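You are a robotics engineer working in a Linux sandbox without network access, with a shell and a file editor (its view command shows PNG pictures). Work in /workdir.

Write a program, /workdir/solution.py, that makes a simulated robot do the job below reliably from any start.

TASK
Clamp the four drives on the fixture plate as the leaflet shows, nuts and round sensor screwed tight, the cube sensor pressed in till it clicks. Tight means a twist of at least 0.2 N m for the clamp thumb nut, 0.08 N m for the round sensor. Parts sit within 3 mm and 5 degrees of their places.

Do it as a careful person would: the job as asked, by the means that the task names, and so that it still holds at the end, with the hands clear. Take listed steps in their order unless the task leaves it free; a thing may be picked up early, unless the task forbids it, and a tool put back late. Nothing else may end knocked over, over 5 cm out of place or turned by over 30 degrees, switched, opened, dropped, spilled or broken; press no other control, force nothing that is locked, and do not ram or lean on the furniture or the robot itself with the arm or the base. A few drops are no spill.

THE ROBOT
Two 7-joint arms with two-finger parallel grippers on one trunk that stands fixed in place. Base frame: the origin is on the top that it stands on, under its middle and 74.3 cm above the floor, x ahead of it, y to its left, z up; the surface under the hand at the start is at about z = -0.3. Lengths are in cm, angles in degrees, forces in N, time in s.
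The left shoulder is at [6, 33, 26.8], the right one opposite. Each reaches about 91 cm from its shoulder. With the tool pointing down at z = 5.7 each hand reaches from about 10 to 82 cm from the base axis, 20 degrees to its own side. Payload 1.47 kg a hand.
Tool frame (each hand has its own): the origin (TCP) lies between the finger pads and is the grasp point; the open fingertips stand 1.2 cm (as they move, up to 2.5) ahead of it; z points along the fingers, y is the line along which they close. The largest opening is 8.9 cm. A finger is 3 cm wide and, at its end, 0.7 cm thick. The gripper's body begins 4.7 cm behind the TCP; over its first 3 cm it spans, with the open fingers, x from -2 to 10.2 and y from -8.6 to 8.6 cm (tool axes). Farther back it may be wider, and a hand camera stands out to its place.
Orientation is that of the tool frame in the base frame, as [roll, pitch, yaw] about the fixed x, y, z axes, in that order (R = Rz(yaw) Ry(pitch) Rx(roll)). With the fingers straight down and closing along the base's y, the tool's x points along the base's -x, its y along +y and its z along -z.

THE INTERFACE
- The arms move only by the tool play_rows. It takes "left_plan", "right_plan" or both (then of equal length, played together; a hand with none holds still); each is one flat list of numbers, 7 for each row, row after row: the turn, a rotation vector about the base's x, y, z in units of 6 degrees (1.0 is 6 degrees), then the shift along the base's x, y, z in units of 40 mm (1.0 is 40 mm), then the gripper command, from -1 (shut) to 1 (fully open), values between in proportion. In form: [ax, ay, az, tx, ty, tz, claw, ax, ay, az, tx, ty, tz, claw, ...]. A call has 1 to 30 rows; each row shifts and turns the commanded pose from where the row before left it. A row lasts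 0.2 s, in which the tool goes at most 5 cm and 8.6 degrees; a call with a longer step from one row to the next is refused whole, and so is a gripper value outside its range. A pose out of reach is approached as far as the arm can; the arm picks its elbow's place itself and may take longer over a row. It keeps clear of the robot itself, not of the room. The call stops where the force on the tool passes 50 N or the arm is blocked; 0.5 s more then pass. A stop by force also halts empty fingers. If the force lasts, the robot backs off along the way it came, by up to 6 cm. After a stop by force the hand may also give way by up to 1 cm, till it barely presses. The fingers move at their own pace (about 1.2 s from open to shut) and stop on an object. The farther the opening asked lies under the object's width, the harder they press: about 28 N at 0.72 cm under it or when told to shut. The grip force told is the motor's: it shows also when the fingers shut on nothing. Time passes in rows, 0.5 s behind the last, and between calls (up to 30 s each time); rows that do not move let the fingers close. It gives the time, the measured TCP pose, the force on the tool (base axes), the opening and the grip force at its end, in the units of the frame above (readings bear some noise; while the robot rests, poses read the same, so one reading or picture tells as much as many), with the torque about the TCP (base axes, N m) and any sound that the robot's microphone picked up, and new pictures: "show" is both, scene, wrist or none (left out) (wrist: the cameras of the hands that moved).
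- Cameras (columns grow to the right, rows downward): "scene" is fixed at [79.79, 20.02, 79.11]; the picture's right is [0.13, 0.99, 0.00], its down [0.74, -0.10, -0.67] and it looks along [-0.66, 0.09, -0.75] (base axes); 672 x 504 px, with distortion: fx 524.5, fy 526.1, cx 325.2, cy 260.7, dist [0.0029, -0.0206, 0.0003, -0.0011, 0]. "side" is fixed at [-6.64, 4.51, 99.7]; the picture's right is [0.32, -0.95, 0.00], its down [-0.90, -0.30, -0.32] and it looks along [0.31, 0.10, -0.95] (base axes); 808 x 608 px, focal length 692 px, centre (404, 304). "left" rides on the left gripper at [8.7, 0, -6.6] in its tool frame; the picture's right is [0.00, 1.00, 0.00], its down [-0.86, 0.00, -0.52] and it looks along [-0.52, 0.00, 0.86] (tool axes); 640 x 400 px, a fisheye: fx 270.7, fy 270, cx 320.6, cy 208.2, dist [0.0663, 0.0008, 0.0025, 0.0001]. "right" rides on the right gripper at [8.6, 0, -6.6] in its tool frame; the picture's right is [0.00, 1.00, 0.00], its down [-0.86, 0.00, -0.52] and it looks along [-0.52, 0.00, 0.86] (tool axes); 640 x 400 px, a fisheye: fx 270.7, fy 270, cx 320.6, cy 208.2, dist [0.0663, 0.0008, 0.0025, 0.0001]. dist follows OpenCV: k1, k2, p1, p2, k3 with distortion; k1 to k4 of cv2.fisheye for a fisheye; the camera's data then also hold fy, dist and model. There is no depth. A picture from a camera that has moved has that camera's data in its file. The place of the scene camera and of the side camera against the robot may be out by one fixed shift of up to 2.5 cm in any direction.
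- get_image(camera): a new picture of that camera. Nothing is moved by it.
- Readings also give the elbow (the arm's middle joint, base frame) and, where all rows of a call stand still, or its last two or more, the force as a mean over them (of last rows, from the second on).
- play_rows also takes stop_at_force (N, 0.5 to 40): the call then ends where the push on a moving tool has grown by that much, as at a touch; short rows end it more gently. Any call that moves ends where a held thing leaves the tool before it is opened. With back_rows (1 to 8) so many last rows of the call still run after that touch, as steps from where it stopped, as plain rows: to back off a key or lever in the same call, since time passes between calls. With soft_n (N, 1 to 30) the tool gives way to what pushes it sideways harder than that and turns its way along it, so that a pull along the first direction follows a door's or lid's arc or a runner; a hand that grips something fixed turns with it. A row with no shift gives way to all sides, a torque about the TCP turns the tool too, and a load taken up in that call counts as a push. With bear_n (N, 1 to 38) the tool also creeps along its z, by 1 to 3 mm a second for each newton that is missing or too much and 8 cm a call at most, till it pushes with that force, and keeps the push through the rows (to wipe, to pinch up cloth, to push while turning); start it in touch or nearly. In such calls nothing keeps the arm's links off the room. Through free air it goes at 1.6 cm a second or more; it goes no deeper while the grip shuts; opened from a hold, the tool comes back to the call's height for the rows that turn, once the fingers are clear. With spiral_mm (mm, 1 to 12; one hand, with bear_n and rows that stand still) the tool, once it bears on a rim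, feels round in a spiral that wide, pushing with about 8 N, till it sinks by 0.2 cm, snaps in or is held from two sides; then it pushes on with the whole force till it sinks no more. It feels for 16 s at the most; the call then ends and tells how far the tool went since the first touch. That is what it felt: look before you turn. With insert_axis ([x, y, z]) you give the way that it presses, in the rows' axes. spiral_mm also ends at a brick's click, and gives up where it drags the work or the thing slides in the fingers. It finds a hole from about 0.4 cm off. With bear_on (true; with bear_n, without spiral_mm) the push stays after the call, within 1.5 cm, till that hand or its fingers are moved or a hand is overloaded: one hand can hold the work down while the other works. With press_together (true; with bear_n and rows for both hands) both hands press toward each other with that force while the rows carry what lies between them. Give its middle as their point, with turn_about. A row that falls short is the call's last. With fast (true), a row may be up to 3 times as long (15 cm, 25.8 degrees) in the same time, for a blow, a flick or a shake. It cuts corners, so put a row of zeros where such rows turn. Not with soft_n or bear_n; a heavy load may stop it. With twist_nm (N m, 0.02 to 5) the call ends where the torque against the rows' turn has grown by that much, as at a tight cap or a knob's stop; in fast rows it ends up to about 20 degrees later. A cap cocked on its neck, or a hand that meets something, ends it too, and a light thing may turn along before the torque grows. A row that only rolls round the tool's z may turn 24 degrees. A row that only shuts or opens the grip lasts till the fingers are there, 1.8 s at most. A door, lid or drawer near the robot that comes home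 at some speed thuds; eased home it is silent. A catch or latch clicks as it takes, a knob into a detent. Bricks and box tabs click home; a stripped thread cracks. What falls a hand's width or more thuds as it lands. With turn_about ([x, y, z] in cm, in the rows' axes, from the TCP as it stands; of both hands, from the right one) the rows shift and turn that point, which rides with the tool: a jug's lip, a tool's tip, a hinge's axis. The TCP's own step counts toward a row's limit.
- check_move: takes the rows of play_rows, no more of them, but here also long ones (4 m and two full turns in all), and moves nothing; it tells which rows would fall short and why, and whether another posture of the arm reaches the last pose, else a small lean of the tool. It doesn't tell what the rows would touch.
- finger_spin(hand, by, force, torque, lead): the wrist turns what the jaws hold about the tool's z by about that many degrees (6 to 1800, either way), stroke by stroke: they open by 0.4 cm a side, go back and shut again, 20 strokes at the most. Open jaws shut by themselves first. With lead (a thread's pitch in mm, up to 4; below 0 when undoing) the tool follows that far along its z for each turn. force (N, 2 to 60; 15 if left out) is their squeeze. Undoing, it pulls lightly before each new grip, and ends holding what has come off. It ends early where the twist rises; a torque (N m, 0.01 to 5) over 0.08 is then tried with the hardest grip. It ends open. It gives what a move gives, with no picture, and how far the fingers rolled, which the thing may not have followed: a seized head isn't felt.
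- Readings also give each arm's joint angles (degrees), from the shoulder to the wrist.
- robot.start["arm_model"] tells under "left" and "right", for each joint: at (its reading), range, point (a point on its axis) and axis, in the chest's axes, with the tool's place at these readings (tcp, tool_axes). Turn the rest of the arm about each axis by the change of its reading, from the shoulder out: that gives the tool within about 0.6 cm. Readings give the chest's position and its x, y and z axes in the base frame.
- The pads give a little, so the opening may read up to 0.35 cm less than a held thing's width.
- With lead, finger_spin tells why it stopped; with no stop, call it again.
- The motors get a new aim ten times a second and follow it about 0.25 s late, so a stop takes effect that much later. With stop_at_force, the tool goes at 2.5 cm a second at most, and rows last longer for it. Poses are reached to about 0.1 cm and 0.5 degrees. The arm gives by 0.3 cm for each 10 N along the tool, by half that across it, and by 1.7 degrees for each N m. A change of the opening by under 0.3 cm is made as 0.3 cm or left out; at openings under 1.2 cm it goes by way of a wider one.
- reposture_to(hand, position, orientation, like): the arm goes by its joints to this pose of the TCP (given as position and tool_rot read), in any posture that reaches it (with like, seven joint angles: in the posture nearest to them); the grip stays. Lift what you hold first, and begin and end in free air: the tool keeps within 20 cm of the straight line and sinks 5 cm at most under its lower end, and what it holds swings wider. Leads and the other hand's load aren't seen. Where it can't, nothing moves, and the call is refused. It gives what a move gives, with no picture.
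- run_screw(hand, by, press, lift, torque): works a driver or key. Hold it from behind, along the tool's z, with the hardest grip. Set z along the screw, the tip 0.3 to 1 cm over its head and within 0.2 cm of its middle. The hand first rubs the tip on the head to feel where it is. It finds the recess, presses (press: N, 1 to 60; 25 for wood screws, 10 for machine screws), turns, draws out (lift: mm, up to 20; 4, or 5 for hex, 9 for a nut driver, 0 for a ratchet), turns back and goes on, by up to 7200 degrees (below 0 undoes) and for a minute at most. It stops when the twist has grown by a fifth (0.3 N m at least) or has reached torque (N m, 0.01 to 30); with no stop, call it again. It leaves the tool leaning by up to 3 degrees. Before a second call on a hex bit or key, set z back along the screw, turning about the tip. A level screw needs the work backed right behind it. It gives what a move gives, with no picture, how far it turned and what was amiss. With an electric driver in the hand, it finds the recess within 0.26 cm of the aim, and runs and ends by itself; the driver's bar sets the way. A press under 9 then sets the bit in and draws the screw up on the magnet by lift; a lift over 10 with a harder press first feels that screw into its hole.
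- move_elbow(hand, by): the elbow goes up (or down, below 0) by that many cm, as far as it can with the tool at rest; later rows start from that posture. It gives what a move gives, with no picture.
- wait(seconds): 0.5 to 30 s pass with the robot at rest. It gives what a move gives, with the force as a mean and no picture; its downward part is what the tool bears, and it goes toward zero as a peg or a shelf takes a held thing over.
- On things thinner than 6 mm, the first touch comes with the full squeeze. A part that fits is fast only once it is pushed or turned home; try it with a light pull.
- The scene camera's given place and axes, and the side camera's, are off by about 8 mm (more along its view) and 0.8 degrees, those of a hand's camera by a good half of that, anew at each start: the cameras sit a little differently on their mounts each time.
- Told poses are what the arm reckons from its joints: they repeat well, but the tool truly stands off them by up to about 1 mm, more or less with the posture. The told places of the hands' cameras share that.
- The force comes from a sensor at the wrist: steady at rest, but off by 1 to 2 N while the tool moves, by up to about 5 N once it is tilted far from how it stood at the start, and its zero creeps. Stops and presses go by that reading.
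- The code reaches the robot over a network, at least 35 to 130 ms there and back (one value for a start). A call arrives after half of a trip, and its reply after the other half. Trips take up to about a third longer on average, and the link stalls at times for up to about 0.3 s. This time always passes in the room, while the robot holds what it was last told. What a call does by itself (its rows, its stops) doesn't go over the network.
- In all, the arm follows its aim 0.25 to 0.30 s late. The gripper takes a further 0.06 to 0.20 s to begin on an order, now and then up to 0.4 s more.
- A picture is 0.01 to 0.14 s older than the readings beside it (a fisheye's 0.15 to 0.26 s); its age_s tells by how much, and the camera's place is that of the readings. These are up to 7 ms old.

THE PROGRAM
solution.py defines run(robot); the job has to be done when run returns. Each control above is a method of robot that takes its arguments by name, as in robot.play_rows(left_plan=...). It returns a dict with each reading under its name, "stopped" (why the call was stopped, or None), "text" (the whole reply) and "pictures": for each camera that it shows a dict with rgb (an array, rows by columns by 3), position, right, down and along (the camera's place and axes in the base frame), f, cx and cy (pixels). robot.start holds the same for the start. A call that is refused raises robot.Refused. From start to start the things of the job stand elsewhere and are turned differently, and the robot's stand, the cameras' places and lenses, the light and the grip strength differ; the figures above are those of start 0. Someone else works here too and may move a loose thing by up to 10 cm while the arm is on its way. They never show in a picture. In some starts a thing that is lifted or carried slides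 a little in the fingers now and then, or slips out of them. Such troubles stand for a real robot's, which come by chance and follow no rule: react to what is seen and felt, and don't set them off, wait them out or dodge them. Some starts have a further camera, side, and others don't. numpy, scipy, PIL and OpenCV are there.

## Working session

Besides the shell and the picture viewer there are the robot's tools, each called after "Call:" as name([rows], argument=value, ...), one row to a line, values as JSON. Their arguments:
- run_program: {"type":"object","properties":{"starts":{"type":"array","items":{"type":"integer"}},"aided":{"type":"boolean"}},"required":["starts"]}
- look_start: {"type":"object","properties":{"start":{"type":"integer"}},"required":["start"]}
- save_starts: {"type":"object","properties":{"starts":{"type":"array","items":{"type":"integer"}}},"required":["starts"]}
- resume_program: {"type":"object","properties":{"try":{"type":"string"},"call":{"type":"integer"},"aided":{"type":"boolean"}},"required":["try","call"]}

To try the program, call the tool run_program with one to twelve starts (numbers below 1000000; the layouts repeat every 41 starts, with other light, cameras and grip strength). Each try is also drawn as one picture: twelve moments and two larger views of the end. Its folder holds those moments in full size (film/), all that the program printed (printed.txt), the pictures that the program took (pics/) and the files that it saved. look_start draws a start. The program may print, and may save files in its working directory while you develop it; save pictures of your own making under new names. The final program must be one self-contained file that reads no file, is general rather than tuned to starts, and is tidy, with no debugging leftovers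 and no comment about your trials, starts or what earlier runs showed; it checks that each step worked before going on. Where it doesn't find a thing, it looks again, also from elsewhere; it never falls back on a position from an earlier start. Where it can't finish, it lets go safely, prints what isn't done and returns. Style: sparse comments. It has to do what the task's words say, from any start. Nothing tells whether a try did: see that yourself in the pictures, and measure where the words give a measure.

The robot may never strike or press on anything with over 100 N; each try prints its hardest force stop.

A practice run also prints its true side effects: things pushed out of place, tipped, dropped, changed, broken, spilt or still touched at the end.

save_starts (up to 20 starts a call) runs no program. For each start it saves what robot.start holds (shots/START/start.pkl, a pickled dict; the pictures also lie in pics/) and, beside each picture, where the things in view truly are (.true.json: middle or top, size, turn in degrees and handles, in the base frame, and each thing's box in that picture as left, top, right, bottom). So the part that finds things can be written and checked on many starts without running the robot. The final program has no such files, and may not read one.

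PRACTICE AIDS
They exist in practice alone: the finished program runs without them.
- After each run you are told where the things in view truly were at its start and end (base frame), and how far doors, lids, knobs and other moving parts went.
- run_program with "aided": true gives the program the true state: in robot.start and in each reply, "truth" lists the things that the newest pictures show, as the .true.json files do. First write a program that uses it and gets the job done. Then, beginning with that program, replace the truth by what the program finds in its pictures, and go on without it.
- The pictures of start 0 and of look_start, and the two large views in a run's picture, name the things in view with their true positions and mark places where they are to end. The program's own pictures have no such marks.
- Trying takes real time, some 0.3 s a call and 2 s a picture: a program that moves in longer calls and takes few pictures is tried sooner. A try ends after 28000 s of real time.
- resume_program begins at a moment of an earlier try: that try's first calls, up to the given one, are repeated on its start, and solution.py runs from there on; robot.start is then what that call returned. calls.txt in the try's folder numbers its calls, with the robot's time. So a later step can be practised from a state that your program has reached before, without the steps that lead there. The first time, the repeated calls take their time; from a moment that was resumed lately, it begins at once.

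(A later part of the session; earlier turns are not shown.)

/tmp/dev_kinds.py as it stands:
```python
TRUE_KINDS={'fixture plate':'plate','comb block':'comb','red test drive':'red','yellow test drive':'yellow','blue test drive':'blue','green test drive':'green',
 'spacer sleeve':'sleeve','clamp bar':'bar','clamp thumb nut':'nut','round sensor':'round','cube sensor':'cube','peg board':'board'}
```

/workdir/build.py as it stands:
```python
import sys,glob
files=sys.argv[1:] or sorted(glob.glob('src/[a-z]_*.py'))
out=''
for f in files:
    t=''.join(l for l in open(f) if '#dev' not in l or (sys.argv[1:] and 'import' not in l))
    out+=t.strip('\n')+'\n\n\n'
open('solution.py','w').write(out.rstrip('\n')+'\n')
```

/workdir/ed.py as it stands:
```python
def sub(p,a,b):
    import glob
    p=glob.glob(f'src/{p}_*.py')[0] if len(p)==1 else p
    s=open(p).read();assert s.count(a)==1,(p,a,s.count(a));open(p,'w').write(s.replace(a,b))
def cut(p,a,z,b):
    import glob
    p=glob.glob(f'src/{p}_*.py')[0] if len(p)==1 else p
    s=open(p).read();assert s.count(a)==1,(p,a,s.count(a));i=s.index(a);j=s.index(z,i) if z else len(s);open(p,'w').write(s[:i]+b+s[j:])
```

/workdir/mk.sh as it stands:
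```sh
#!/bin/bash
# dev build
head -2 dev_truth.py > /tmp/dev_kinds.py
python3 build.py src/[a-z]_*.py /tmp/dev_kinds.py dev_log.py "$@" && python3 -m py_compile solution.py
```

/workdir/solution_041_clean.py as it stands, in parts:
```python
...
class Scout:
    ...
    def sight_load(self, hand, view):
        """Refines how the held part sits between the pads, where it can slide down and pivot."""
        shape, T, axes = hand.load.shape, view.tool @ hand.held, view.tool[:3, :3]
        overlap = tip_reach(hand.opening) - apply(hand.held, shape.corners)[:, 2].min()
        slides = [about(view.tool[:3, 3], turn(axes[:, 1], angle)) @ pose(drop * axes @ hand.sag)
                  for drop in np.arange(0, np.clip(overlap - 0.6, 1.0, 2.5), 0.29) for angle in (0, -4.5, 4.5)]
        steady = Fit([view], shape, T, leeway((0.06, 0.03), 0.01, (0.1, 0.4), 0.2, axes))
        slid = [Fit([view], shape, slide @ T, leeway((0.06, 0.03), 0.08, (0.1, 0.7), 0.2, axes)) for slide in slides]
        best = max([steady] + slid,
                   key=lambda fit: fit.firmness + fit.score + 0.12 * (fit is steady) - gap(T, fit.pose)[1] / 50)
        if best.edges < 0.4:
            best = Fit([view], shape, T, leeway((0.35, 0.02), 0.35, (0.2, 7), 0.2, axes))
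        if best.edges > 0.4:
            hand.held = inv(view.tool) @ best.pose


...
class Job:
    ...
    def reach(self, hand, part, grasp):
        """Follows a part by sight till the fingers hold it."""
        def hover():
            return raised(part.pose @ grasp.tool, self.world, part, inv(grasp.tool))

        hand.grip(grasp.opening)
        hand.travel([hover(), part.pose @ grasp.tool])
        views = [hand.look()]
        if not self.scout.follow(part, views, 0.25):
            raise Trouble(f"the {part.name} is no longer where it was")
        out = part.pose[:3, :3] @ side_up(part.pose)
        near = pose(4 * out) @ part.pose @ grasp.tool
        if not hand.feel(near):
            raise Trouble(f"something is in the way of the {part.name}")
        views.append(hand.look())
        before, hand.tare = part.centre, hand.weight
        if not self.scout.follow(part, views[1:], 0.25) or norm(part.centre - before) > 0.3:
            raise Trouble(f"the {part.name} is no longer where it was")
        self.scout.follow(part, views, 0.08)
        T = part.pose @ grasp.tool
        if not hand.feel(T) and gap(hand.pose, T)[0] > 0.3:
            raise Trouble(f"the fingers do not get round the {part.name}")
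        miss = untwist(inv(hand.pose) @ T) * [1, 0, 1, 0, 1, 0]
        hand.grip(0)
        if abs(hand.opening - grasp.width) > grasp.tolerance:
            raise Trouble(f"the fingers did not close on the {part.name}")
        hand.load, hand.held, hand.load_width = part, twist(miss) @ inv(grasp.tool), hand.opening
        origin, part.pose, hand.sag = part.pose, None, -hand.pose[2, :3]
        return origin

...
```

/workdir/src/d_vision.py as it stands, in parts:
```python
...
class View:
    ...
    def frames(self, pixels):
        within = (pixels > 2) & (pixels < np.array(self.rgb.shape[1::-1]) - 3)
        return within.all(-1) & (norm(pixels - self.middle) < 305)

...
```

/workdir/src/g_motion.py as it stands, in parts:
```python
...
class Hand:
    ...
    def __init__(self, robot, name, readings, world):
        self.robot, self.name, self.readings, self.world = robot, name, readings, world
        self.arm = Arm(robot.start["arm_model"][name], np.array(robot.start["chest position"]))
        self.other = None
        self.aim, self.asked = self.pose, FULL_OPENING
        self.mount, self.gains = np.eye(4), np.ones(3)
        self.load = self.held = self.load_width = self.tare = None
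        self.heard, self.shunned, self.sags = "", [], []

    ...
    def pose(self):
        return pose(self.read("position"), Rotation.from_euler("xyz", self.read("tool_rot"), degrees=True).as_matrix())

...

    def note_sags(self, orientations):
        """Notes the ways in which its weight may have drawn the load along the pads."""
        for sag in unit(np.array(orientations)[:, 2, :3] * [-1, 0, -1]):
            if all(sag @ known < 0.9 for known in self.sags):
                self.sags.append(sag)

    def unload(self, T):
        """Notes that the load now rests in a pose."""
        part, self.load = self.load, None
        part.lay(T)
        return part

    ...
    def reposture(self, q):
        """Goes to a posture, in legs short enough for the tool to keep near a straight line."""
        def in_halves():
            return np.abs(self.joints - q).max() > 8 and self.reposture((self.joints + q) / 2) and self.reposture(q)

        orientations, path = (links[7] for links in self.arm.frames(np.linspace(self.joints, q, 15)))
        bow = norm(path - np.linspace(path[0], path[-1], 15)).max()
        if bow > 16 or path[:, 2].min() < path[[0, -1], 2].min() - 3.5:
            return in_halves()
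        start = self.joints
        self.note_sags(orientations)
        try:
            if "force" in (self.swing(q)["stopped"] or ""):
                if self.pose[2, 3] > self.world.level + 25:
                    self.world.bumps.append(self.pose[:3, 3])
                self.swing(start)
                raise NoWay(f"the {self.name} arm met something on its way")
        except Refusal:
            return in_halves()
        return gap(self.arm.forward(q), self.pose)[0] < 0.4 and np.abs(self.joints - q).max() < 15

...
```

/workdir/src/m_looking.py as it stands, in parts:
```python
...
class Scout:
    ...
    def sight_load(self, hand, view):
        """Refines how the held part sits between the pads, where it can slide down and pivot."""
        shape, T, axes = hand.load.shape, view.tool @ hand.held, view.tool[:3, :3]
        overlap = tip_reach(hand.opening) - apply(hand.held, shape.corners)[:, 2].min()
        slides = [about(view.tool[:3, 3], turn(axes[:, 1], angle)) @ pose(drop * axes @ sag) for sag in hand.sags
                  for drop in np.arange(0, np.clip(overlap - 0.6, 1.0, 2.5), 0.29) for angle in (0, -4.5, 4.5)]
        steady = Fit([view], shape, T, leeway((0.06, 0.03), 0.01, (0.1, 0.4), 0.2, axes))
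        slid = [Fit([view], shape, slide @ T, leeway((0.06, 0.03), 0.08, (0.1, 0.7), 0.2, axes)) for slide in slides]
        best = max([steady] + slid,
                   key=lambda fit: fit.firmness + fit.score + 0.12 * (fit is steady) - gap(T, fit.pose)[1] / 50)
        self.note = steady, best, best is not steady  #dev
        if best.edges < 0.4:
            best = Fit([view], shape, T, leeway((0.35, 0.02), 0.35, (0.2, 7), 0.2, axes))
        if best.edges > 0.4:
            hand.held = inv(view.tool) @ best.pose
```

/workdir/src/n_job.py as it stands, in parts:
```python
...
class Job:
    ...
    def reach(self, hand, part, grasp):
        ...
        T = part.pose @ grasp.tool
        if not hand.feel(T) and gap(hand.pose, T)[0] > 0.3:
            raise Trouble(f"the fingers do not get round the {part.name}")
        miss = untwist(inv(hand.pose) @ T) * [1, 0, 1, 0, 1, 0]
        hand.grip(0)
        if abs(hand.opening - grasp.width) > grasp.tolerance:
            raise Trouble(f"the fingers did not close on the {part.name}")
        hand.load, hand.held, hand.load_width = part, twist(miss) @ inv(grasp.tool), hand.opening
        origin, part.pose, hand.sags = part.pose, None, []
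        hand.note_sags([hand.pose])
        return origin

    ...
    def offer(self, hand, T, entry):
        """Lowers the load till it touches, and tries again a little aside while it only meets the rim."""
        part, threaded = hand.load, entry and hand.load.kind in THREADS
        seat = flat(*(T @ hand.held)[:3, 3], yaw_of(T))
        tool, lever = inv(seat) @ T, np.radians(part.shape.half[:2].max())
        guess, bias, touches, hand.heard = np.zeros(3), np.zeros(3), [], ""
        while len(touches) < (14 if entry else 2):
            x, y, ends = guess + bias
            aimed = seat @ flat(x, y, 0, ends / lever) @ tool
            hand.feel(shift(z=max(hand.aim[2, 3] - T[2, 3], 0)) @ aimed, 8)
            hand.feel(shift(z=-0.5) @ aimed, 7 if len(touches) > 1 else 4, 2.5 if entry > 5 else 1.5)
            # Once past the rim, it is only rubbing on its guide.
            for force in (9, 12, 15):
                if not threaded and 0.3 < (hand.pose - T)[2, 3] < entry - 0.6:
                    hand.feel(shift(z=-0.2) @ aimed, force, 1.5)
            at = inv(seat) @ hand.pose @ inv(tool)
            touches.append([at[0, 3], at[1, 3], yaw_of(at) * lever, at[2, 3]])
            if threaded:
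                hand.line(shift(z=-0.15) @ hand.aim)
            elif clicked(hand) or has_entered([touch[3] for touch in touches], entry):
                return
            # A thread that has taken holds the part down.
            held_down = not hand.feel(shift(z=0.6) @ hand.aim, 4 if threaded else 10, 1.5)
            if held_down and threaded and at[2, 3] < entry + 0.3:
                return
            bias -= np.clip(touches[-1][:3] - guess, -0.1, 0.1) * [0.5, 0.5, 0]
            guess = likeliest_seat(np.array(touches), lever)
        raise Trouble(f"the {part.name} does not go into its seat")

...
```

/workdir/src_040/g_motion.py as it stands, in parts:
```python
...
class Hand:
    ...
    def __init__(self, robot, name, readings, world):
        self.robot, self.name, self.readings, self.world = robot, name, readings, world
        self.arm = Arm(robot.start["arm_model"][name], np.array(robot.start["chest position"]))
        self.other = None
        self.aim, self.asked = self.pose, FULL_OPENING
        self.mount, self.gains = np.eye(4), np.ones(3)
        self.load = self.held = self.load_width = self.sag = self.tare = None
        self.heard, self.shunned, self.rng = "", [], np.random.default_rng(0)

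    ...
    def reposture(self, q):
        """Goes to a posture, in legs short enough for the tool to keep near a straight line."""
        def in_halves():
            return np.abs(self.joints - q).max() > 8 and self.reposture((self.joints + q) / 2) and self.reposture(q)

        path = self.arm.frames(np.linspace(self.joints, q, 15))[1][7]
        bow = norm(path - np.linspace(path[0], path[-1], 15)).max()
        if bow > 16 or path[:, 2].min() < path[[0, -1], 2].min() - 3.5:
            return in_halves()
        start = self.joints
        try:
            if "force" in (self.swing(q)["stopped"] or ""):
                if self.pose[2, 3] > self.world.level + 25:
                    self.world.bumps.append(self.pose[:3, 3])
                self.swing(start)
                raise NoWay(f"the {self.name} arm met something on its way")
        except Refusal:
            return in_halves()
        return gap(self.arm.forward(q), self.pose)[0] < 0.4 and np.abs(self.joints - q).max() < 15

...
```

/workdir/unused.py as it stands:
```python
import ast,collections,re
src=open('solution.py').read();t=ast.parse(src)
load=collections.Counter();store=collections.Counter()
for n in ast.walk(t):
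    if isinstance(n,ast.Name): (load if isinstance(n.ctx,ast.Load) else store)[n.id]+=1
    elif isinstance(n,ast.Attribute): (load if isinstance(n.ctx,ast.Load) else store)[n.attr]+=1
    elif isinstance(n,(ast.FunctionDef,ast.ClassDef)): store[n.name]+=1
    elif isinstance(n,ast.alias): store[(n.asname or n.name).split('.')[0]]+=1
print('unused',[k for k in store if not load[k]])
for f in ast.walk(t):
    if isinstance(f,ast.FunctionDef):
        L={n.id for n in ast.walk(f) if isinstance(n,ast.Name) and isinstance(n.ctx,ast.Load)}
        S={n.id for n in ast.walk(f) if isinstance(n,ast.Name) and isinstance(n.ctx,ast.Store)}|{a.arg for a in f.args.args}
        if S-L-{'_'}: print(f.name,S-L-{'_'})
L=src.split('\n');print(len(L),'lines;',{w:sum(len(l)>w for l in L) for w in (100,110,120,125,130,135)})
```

```bash
cd /workdir && cat > /tmp/e.py <<'E'
from ed import *
sub('g','''self.load = self.held = self.load_width = self.tare = None
        self.heard, self.shunned, self.sags = "", [], []''','''self.load = self.held = self.load_width = self.sag = self.tare = None
        self.heard, self.shunned = "", []''')
cut('g','    def note_sags','    def unload','')
sub('g','''        orientations, path = (links[7] for links in self.arm.frames(np.linspace(self.joints, q, 15)))
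''','''        path = self.arm.frames(np.linspace(self.joints, q, 15))[1][7]
''')
sub('g','''        self.note_sags(orientations)
''','')
sub('n','''        origin, part.pose, hand.sags = part.pose, None, []
        hand.note_sags([hand.pose])
''','''        origin, part.pose, hand.sag = part.pose, None, -hand.pose[2, :3]
''')
sub('m','''pose(drop * axes @ sag) for sag in hand.sags
''','''pose(drop * axes @ hand.sag)
''')
E
PYTHONPATH=. python3 /tmp/e.py; diff src_040/g_motion.py src/g_motion.py | grep -c '^>' ; python3 - <<'E'
import glob,re
for f in sorted(glob.glob('runs/02[4-9]*/log.txt')+glob.glob('runs/0[34]*/log.txt')):
    z0=None
    for l in open(f):
        if l.startswith('STEP'): tag=' '.join(l.split()[1:3])
        m=re.match(r'  offer \[\s*\S+\s+\S+\s+(\S+?)\s*\]',l)
        if m: z0=float(m[1]);H=[];continue
        if z0 is None: continue
        m=re.search(r'stop_at_force: (\d+)\} p\[\S+?,\S+?,(\S+?)\]',l)
        if m and m[1] in('4','7','9','12','15'): H.append((int(m[1]),round(float(m[2])-z0,2)))
        if l.startswith(('  offered','TROUBLE')):
            if any(a==9 for a,b in H): print(f[5:-8],tag,' '.join((f'{b}' if a<9 else f'({a}:{b})') for a,b in H)[:130],l.split()[0])
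            z0=None
E
```

```text
3
024_start10 green drive 0.35 (9:0.29) offered
024_start10 second sleeve 1.88 (9:-0.02) offered
024_start13 yellow drive 0.4 (9:0.32) (12:0.28) offered
024_start13 blue drive 0.58 (9:0.48) (12:0.39) (15:0.35) offered
024_start13 green drive 0.46 (9:0.45) (12:0.33) (15:0.27) offered
024_start14 clamp bar 0.95 (9:-0.01) offered
024_start15 yellow drive 0.32 (9:0.27) offered
024_start16 red drive 0.35 (9:0.34) (12:0.3) (15:0.26) offered
024_start16 yellow drive 0.36 (9:0.32) (12:0.28) offered
024_start20 yellow drive 0.33 (9:0.33) (12:0.33) (15:0.33) offered
024_start20 blue drive 0.34 (9:0.29) offered
024_start4 yellow drive 0.38 (9:0.28) offered
024_start4 blue drive 0.34 (9:0.33) (12:0.27) offered
024_start6 blue drive 0.36 (9:0.31) (12:0.3) offered
025_start17 first sleeve 4.13 (9:-0.01) offered
025_start17 clamp bar 2.05 0.9 (9:0.79) (12:0.34) (15:0.31) offered
025_start23 blue drive 0.31 (9:0.22) offered
025_start23 green drive 0.66 (9:0.62) (12:0.62) (15:0.62) 0.64 (9:0.64) (12:0.64) (15:0.64) 0.66 (9:0.66) (12:0.68) (15:0.66) 0.61 (9:0.61) (12:0.61) (15: offered
025_start23 first sleeve 4.63 (9:0.07) offered
025_start24 second sleeve 3.77 (9:0.13) offered
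025_start25 second sleeve 9.45 3.88 (9:0.2) offered
025_start5 first sleeve 2.53 (9:0.03) offered
025_start5 second sleeve 5.65 (9:0.03) offered
029_start19 clamp bar 1.06 (9:0.82) (12:0.79) (15:0.79) offered
029_start22 second sleeve 7.2 (9:0.0) offered
029_start22 clamp bar 1.05 (9:0.43) (12:0.19) offered
029_start26 clamp bar 1.13 (9:1.11) (12:1.08) (15:0.09) offered
029_start27 red drive 1.42 1.41 1.39 (9:1.34) (12:1.28) (15:1.12) 1.09 (9:1.04) (12:0.98) (15:0.89) offered
029_start27 red drive 1.7 1.73 1.72 1.71 1.69 1.65 1.6 1.53 (9:1.48) (12:-0.04) offered
029_start27 yellow drive 1.34 (9:1.29) (12:1.21) (15:-0.03) offered
029_start27 clamp bar 1.35 (9:1.19) (12:0.62) (15:0.62) offered
029_start27 clamp bar 1.31 (9:1.17) (12:0.82) (15:0.81) offered
029_start27 clamp bar 1.32 (9:0.86) (12:0.88) (15:0.87) offered
029_start27 clamp bar 1.32 (9:1.22) (12:1.22) (15:0.61) offered
029_start27 clamp bar 1.34 (9:0.6) (12:0.6) (15:0.6) offered
029_start27 clamp bar 1.26 (9:0.61) (12:0.55) (15:0.55) offered
029_start27 clamp bar 1.21 (9:1.19) (12:1.18) (15:1.1) offered
029_start28 first sleeve 1.82 (9:0.1) offered
029_start28 clamp bar 1.07 (9:0.05) offered
029_start29 first sleeve 4.51 (9:0.12) offered
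029_start31 yellow drive 0.33 (9:0.26) offered
029_start31 blue drive 0.37 (9:0.37) (12:0.37) (15:0.35) offered
029_start33 first sleeve 6.1 (9:-0.02) offered
031_start36 first sleeve 3.8 (9:0.05) offered
031_start36 second sleeve 3.98 (9:0.09) offered
031_start38 clamp bar 1.03 (9:0.47) (12:0.12) offered
031_start45 first sleeve 2.19 (9:2.19) (12:2.18) (15:2.16) 2.14 (9:2.14) (12:2.13) (15:2.08) 1.91 (9:1.91) (12:1.9) (15:1.87) 1.86 (9:1.85) (12:1.84) (15:1 TROUBLE
031_start45 clamp bar 1.05 (9:0.89) (12:0.06) offered
034_start46 clamp bar 1.02 (9:0.59) (12:0.25) offered
034_start55 clamp bar 1.14 (9:0.66) (12:0.16) offered
034_start57 clamp bar 1.07 (9:1.05) (12:1.04) (15:0.46) offered
034_start75 first sleeve 9.44 3.19 (9:0.02) offered
034_start75 second sleeve 2.83 (9:0.04) offered
034_start76 green drive 1.31 (9:1.27) (12:1.13) (15:0.17) offered
034_start76 green drive 0.6 (9:0.57) (12:0.31) (15:0.27) offered
034_start76 first sleeve 0.81 (9:0.01) offered
034_start76 second sleeve 3.54 (9:0.03) offered
034_start76 clamp bar 1.03 (9:1.01) (12:1.03) (15:0.96) offered
034_start77 clamp bar 1.09 (9:0.84) (12:0.76) (15:0.09) offered
034_start79 blue drive 2.12 0.47 (9:0.16) offered
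034_start79 clamp bar 2.05 2.14 0.96 (9:0.57) (12:0.53) (15:0.49) offered
034_start80 green drive 1.2 (9:1.03) (12:0.55) (15:0.27) offered
034_start80 clamp bar 1.41 (9:1.37) (12:1.35) (15:1.26) 1.3 (9:1.26) (12:1.15) (15:1.05) offered
034_start80 clamp bar 1.42 (9:1.37) (12:1.34) (15:1.22) 1.24 (9:1.25) (12:1.17) (15:0.95) offered
034_start80 clamp bar 1.44 (9:1.37) (12:1.26) (15:1.13) 1.18 (9:1.17) (12:1.13) (15:0.96) offered
034_start80 clamp bar 1.41 (9:1.36) (12:1.31) (15:1.26) 1.33 (9:1.32) (12:1.28) (15:1.29) 1.24 (9:1.23) (12:1.16) (15:1.08) offered
034_start80 clamp bar 1.45 (9:1.44) (12:1.42) (15:1.42) 1.47 (9:1.45) (12:1.43) (15:1.39) 1.43 (9:1.41) (12:1.43) (15:1.42) 1.4 (9:1.41) (12:1.38) (15:1 TROUBLE
034_start80 clamp bar 1.46 (9:1.46) (12:1.41) (15:1.4) 1.42 (9:1.41) (12:1.42) (15:1.42) 1.41 (9:1.42) (12:1.4) (15:1.41) 1.39 (9:1.39) (12:1.41) (15:1. TROUBLE
034_start80 clamp bar 1.48 (9:1.45) (12:1.45) (15:1.45) 1.45 (9:1.44) (12:1.43) (15:1.43) 1.46 (9:1.47) (12:1.46) (15:1.47) 1.45 (9:1.45) (12:1.45) (15: TROUBLE
034_start80 clamp bar 1.37 (9:1.22) (12:1.17) (15:0.57) offered
034_start80 clamp bar 1.42 (9:1.38) (12:1.38) (15:1.35) 1.45 (9:1.45) (12:1.44) (15:1.4) 1.44 (9:1.44) (12:1.42) (15:1.43) 1.38 (9:1.37) (12:1.39) (15:1 TROUBLE
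034_start80 clamp bar 1.36 (9:0.6) (12:0.6) (15:0.58) offered
035_start83 red drive 1.3 (9:1.26) (12:1.18) (15:0.85) offered
035_start83 red drive 1.55 (9:1.46) (12:1.22) (15:0.92) offered
035_start83 red drive 1.39 (9:1.16) (12:0.66) (15:0.28) offered
035_start83 red drive 1.32 (9:1.21) (12:0.65) (15:0.4) offered
035_start83 red drive 1.36 (9:1.09) (12:0.74) (15:0.26) offered
035_start83 red drive 1.23 (9:1.21) (12:1.18) (15:1.11) 1.13 (9:1.12) (12:1.11) (15:1.03) offered
035_start83 red drive 1.34 (9:1.21) (12:1.08) (15:0.62) offered
035_start84 clamp bar 1.05 (9:0.97) (12:0.69) (15:0.04) offered
035_start88 first sleeve 3.49 (9:0.02) offered
035_start88 clamp bar 2.11 2.12 2.11 2.04 0.5 (9:0.36) (12:0.36) (15:0.36) offered
035_start89 clamp bar 1.06 (9:0.55) (12:0.5) (15:0.09) offered
035_start91 first sleeve 2.75 (9:0.11) offered
035_start95 green drive 2.02 0.42 (9:0.03) offered
035_start95 first sleeve 7.53 (9:0.08) offered
038_start107 clamp bar 0.96 (9:0.95) (12:0.04) offered
038_start109 clamp bar 1.1 (9:1.05) (12:1.02) (15:0.08) offered
040_start111 second sleeve 3.44 (9:0.04) offered
040_start112 clamp bar 0.99 (9:0.9) (12:0.04) offered
040_start113 clamp bar 1.03 (9:0.01) offered
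040_start114 first sleeve 0.74 (9:0.02) offered
040_start114 clamp bar 0.98 (9:0.9) (12:0.84) (15:0.6) offered
040_start115 blue drive 1.68 1.76 1.69 1.67 1.66 1.64 1.63 1.62 1.6 (9:1.52) (12:1.47) (15:0.03) offered
040_start116 clamp bar 0.96 (9:0.05) offered
040_start120 first sleeve 9.3 5.6 (9:-0.02) offered
040_start121 second sleeve 9.33 5.01 (9:0.04) offered
```

```bash
cd /workdir && cat > /tmp/e.py <<'E'
from ed import *
sub('n','''(hand.pose - T)[2, 3] < entry - 0.6:''','''(hand.pose - T)[2, 3] < entry - 0.95:''')
E
PYTHONPATH=. python3 /tmp/e.py; head -12 t70.py; python3 build.py && python3 unused.py; (OMP_NUM_THREADS=1 timeout 560 python3 t70.py 0 > /tmp/o0 2>&1 & OMP_NUM_THREADS=1 timeout 560 python3 t70.py 1 > /tmp/o1 2>&1; wait); cat /tmp/o0 /tmp/o1 | cut -c1-150 | head -30
```

```text
from dv import *
# the survey's finding on all recorded starts
P=sorted(glob.glob('runs/02[459]_*')+glob.glob('runs/03[1-9]_*'))
for path in P[int(sys.argv[1])::2]:
    if not os.path.exists(path+'/views.pkl') or sys.argv[2:] and not any(a in path for a in sys.argv[2:]): continue
    _,H,V=load(path,False,lambda i,d,D:d['tag'] is None);V=[v for v in V if v]
    if len(V)<8: continue
    st=pickle.load(open(path+'/states.pkl','rb'))[0]
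    for n,m,g,*_ in st['hands']: H[n].mount,H[n].gains=m,g
    J=Job(Rb);S=J.scout;S.tour=lambda:V[:];S.circle=lambda p:[];import m_looking;m_looking.calibrate=lambda v:0
    L={};f0=Census.__dict__.get('f0',Census.find);Census.f0=f0
    def f(self,part,*a):
unused ['run', '__init__', '_']
sight_load {'self'}
offer {'self'}
screw {'self'}
press {'self'}
2390 lines; {100: 202, 110: 90, 120: 0, 125: 0, 130: 0, 135: 0}
024_start10 [] {} 19s
024_start14 [] {} 21s
024_start16 [] {} 21s
024_start20 [] {} 22s
024_start4 [] {} 22s
025_start11 [] {} 22s
025_start17 [] {} 23s
025_start21 [] {} 21s
025_start23 [] {} 20s
025_start25 [] {} 20s
025_start8 [] {} 20s
029_start12 [] {} 20s
029_start22 [] {} 19s
029_start27 [] {} 20s
029_start29 [] {} 20s
029_start31 [] {} 21s
029_start33 [] {} 21s
031_start34 [] {} 21s
031_start36 [] {} 20s
031_start38 [] {} 20s
031_start40 [] {} 20s
031_start44 [] {} 20s
032_start1 [] {} 20s
032_start3 [] {} 20s
033_start1 [] {} 20s
033_start3 [] {} 21s
034_start46 [] {} 20s
024_start13 [] {'cube sensor': 1.21} 20s
024_start15 [] {} 32s
024_start19 [] {} 21s
```

```bash
cd /workdir && cat /tmp/o0 /tmp/o1 | grep -vc '\[\] {}'; cat /tmp/o0 /tmp/o1 | grep -v '\[\] {}'; cp -r src src_042; ./mk.sh
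```

```text
3
024_start13 [] {'cube sensor': 1.21} 20s
029_start26 [] {'cube sensor': 1.18} 19s
031_start39 [] {'first comb': 1.2, 'second comb': 1.19} 20s
```

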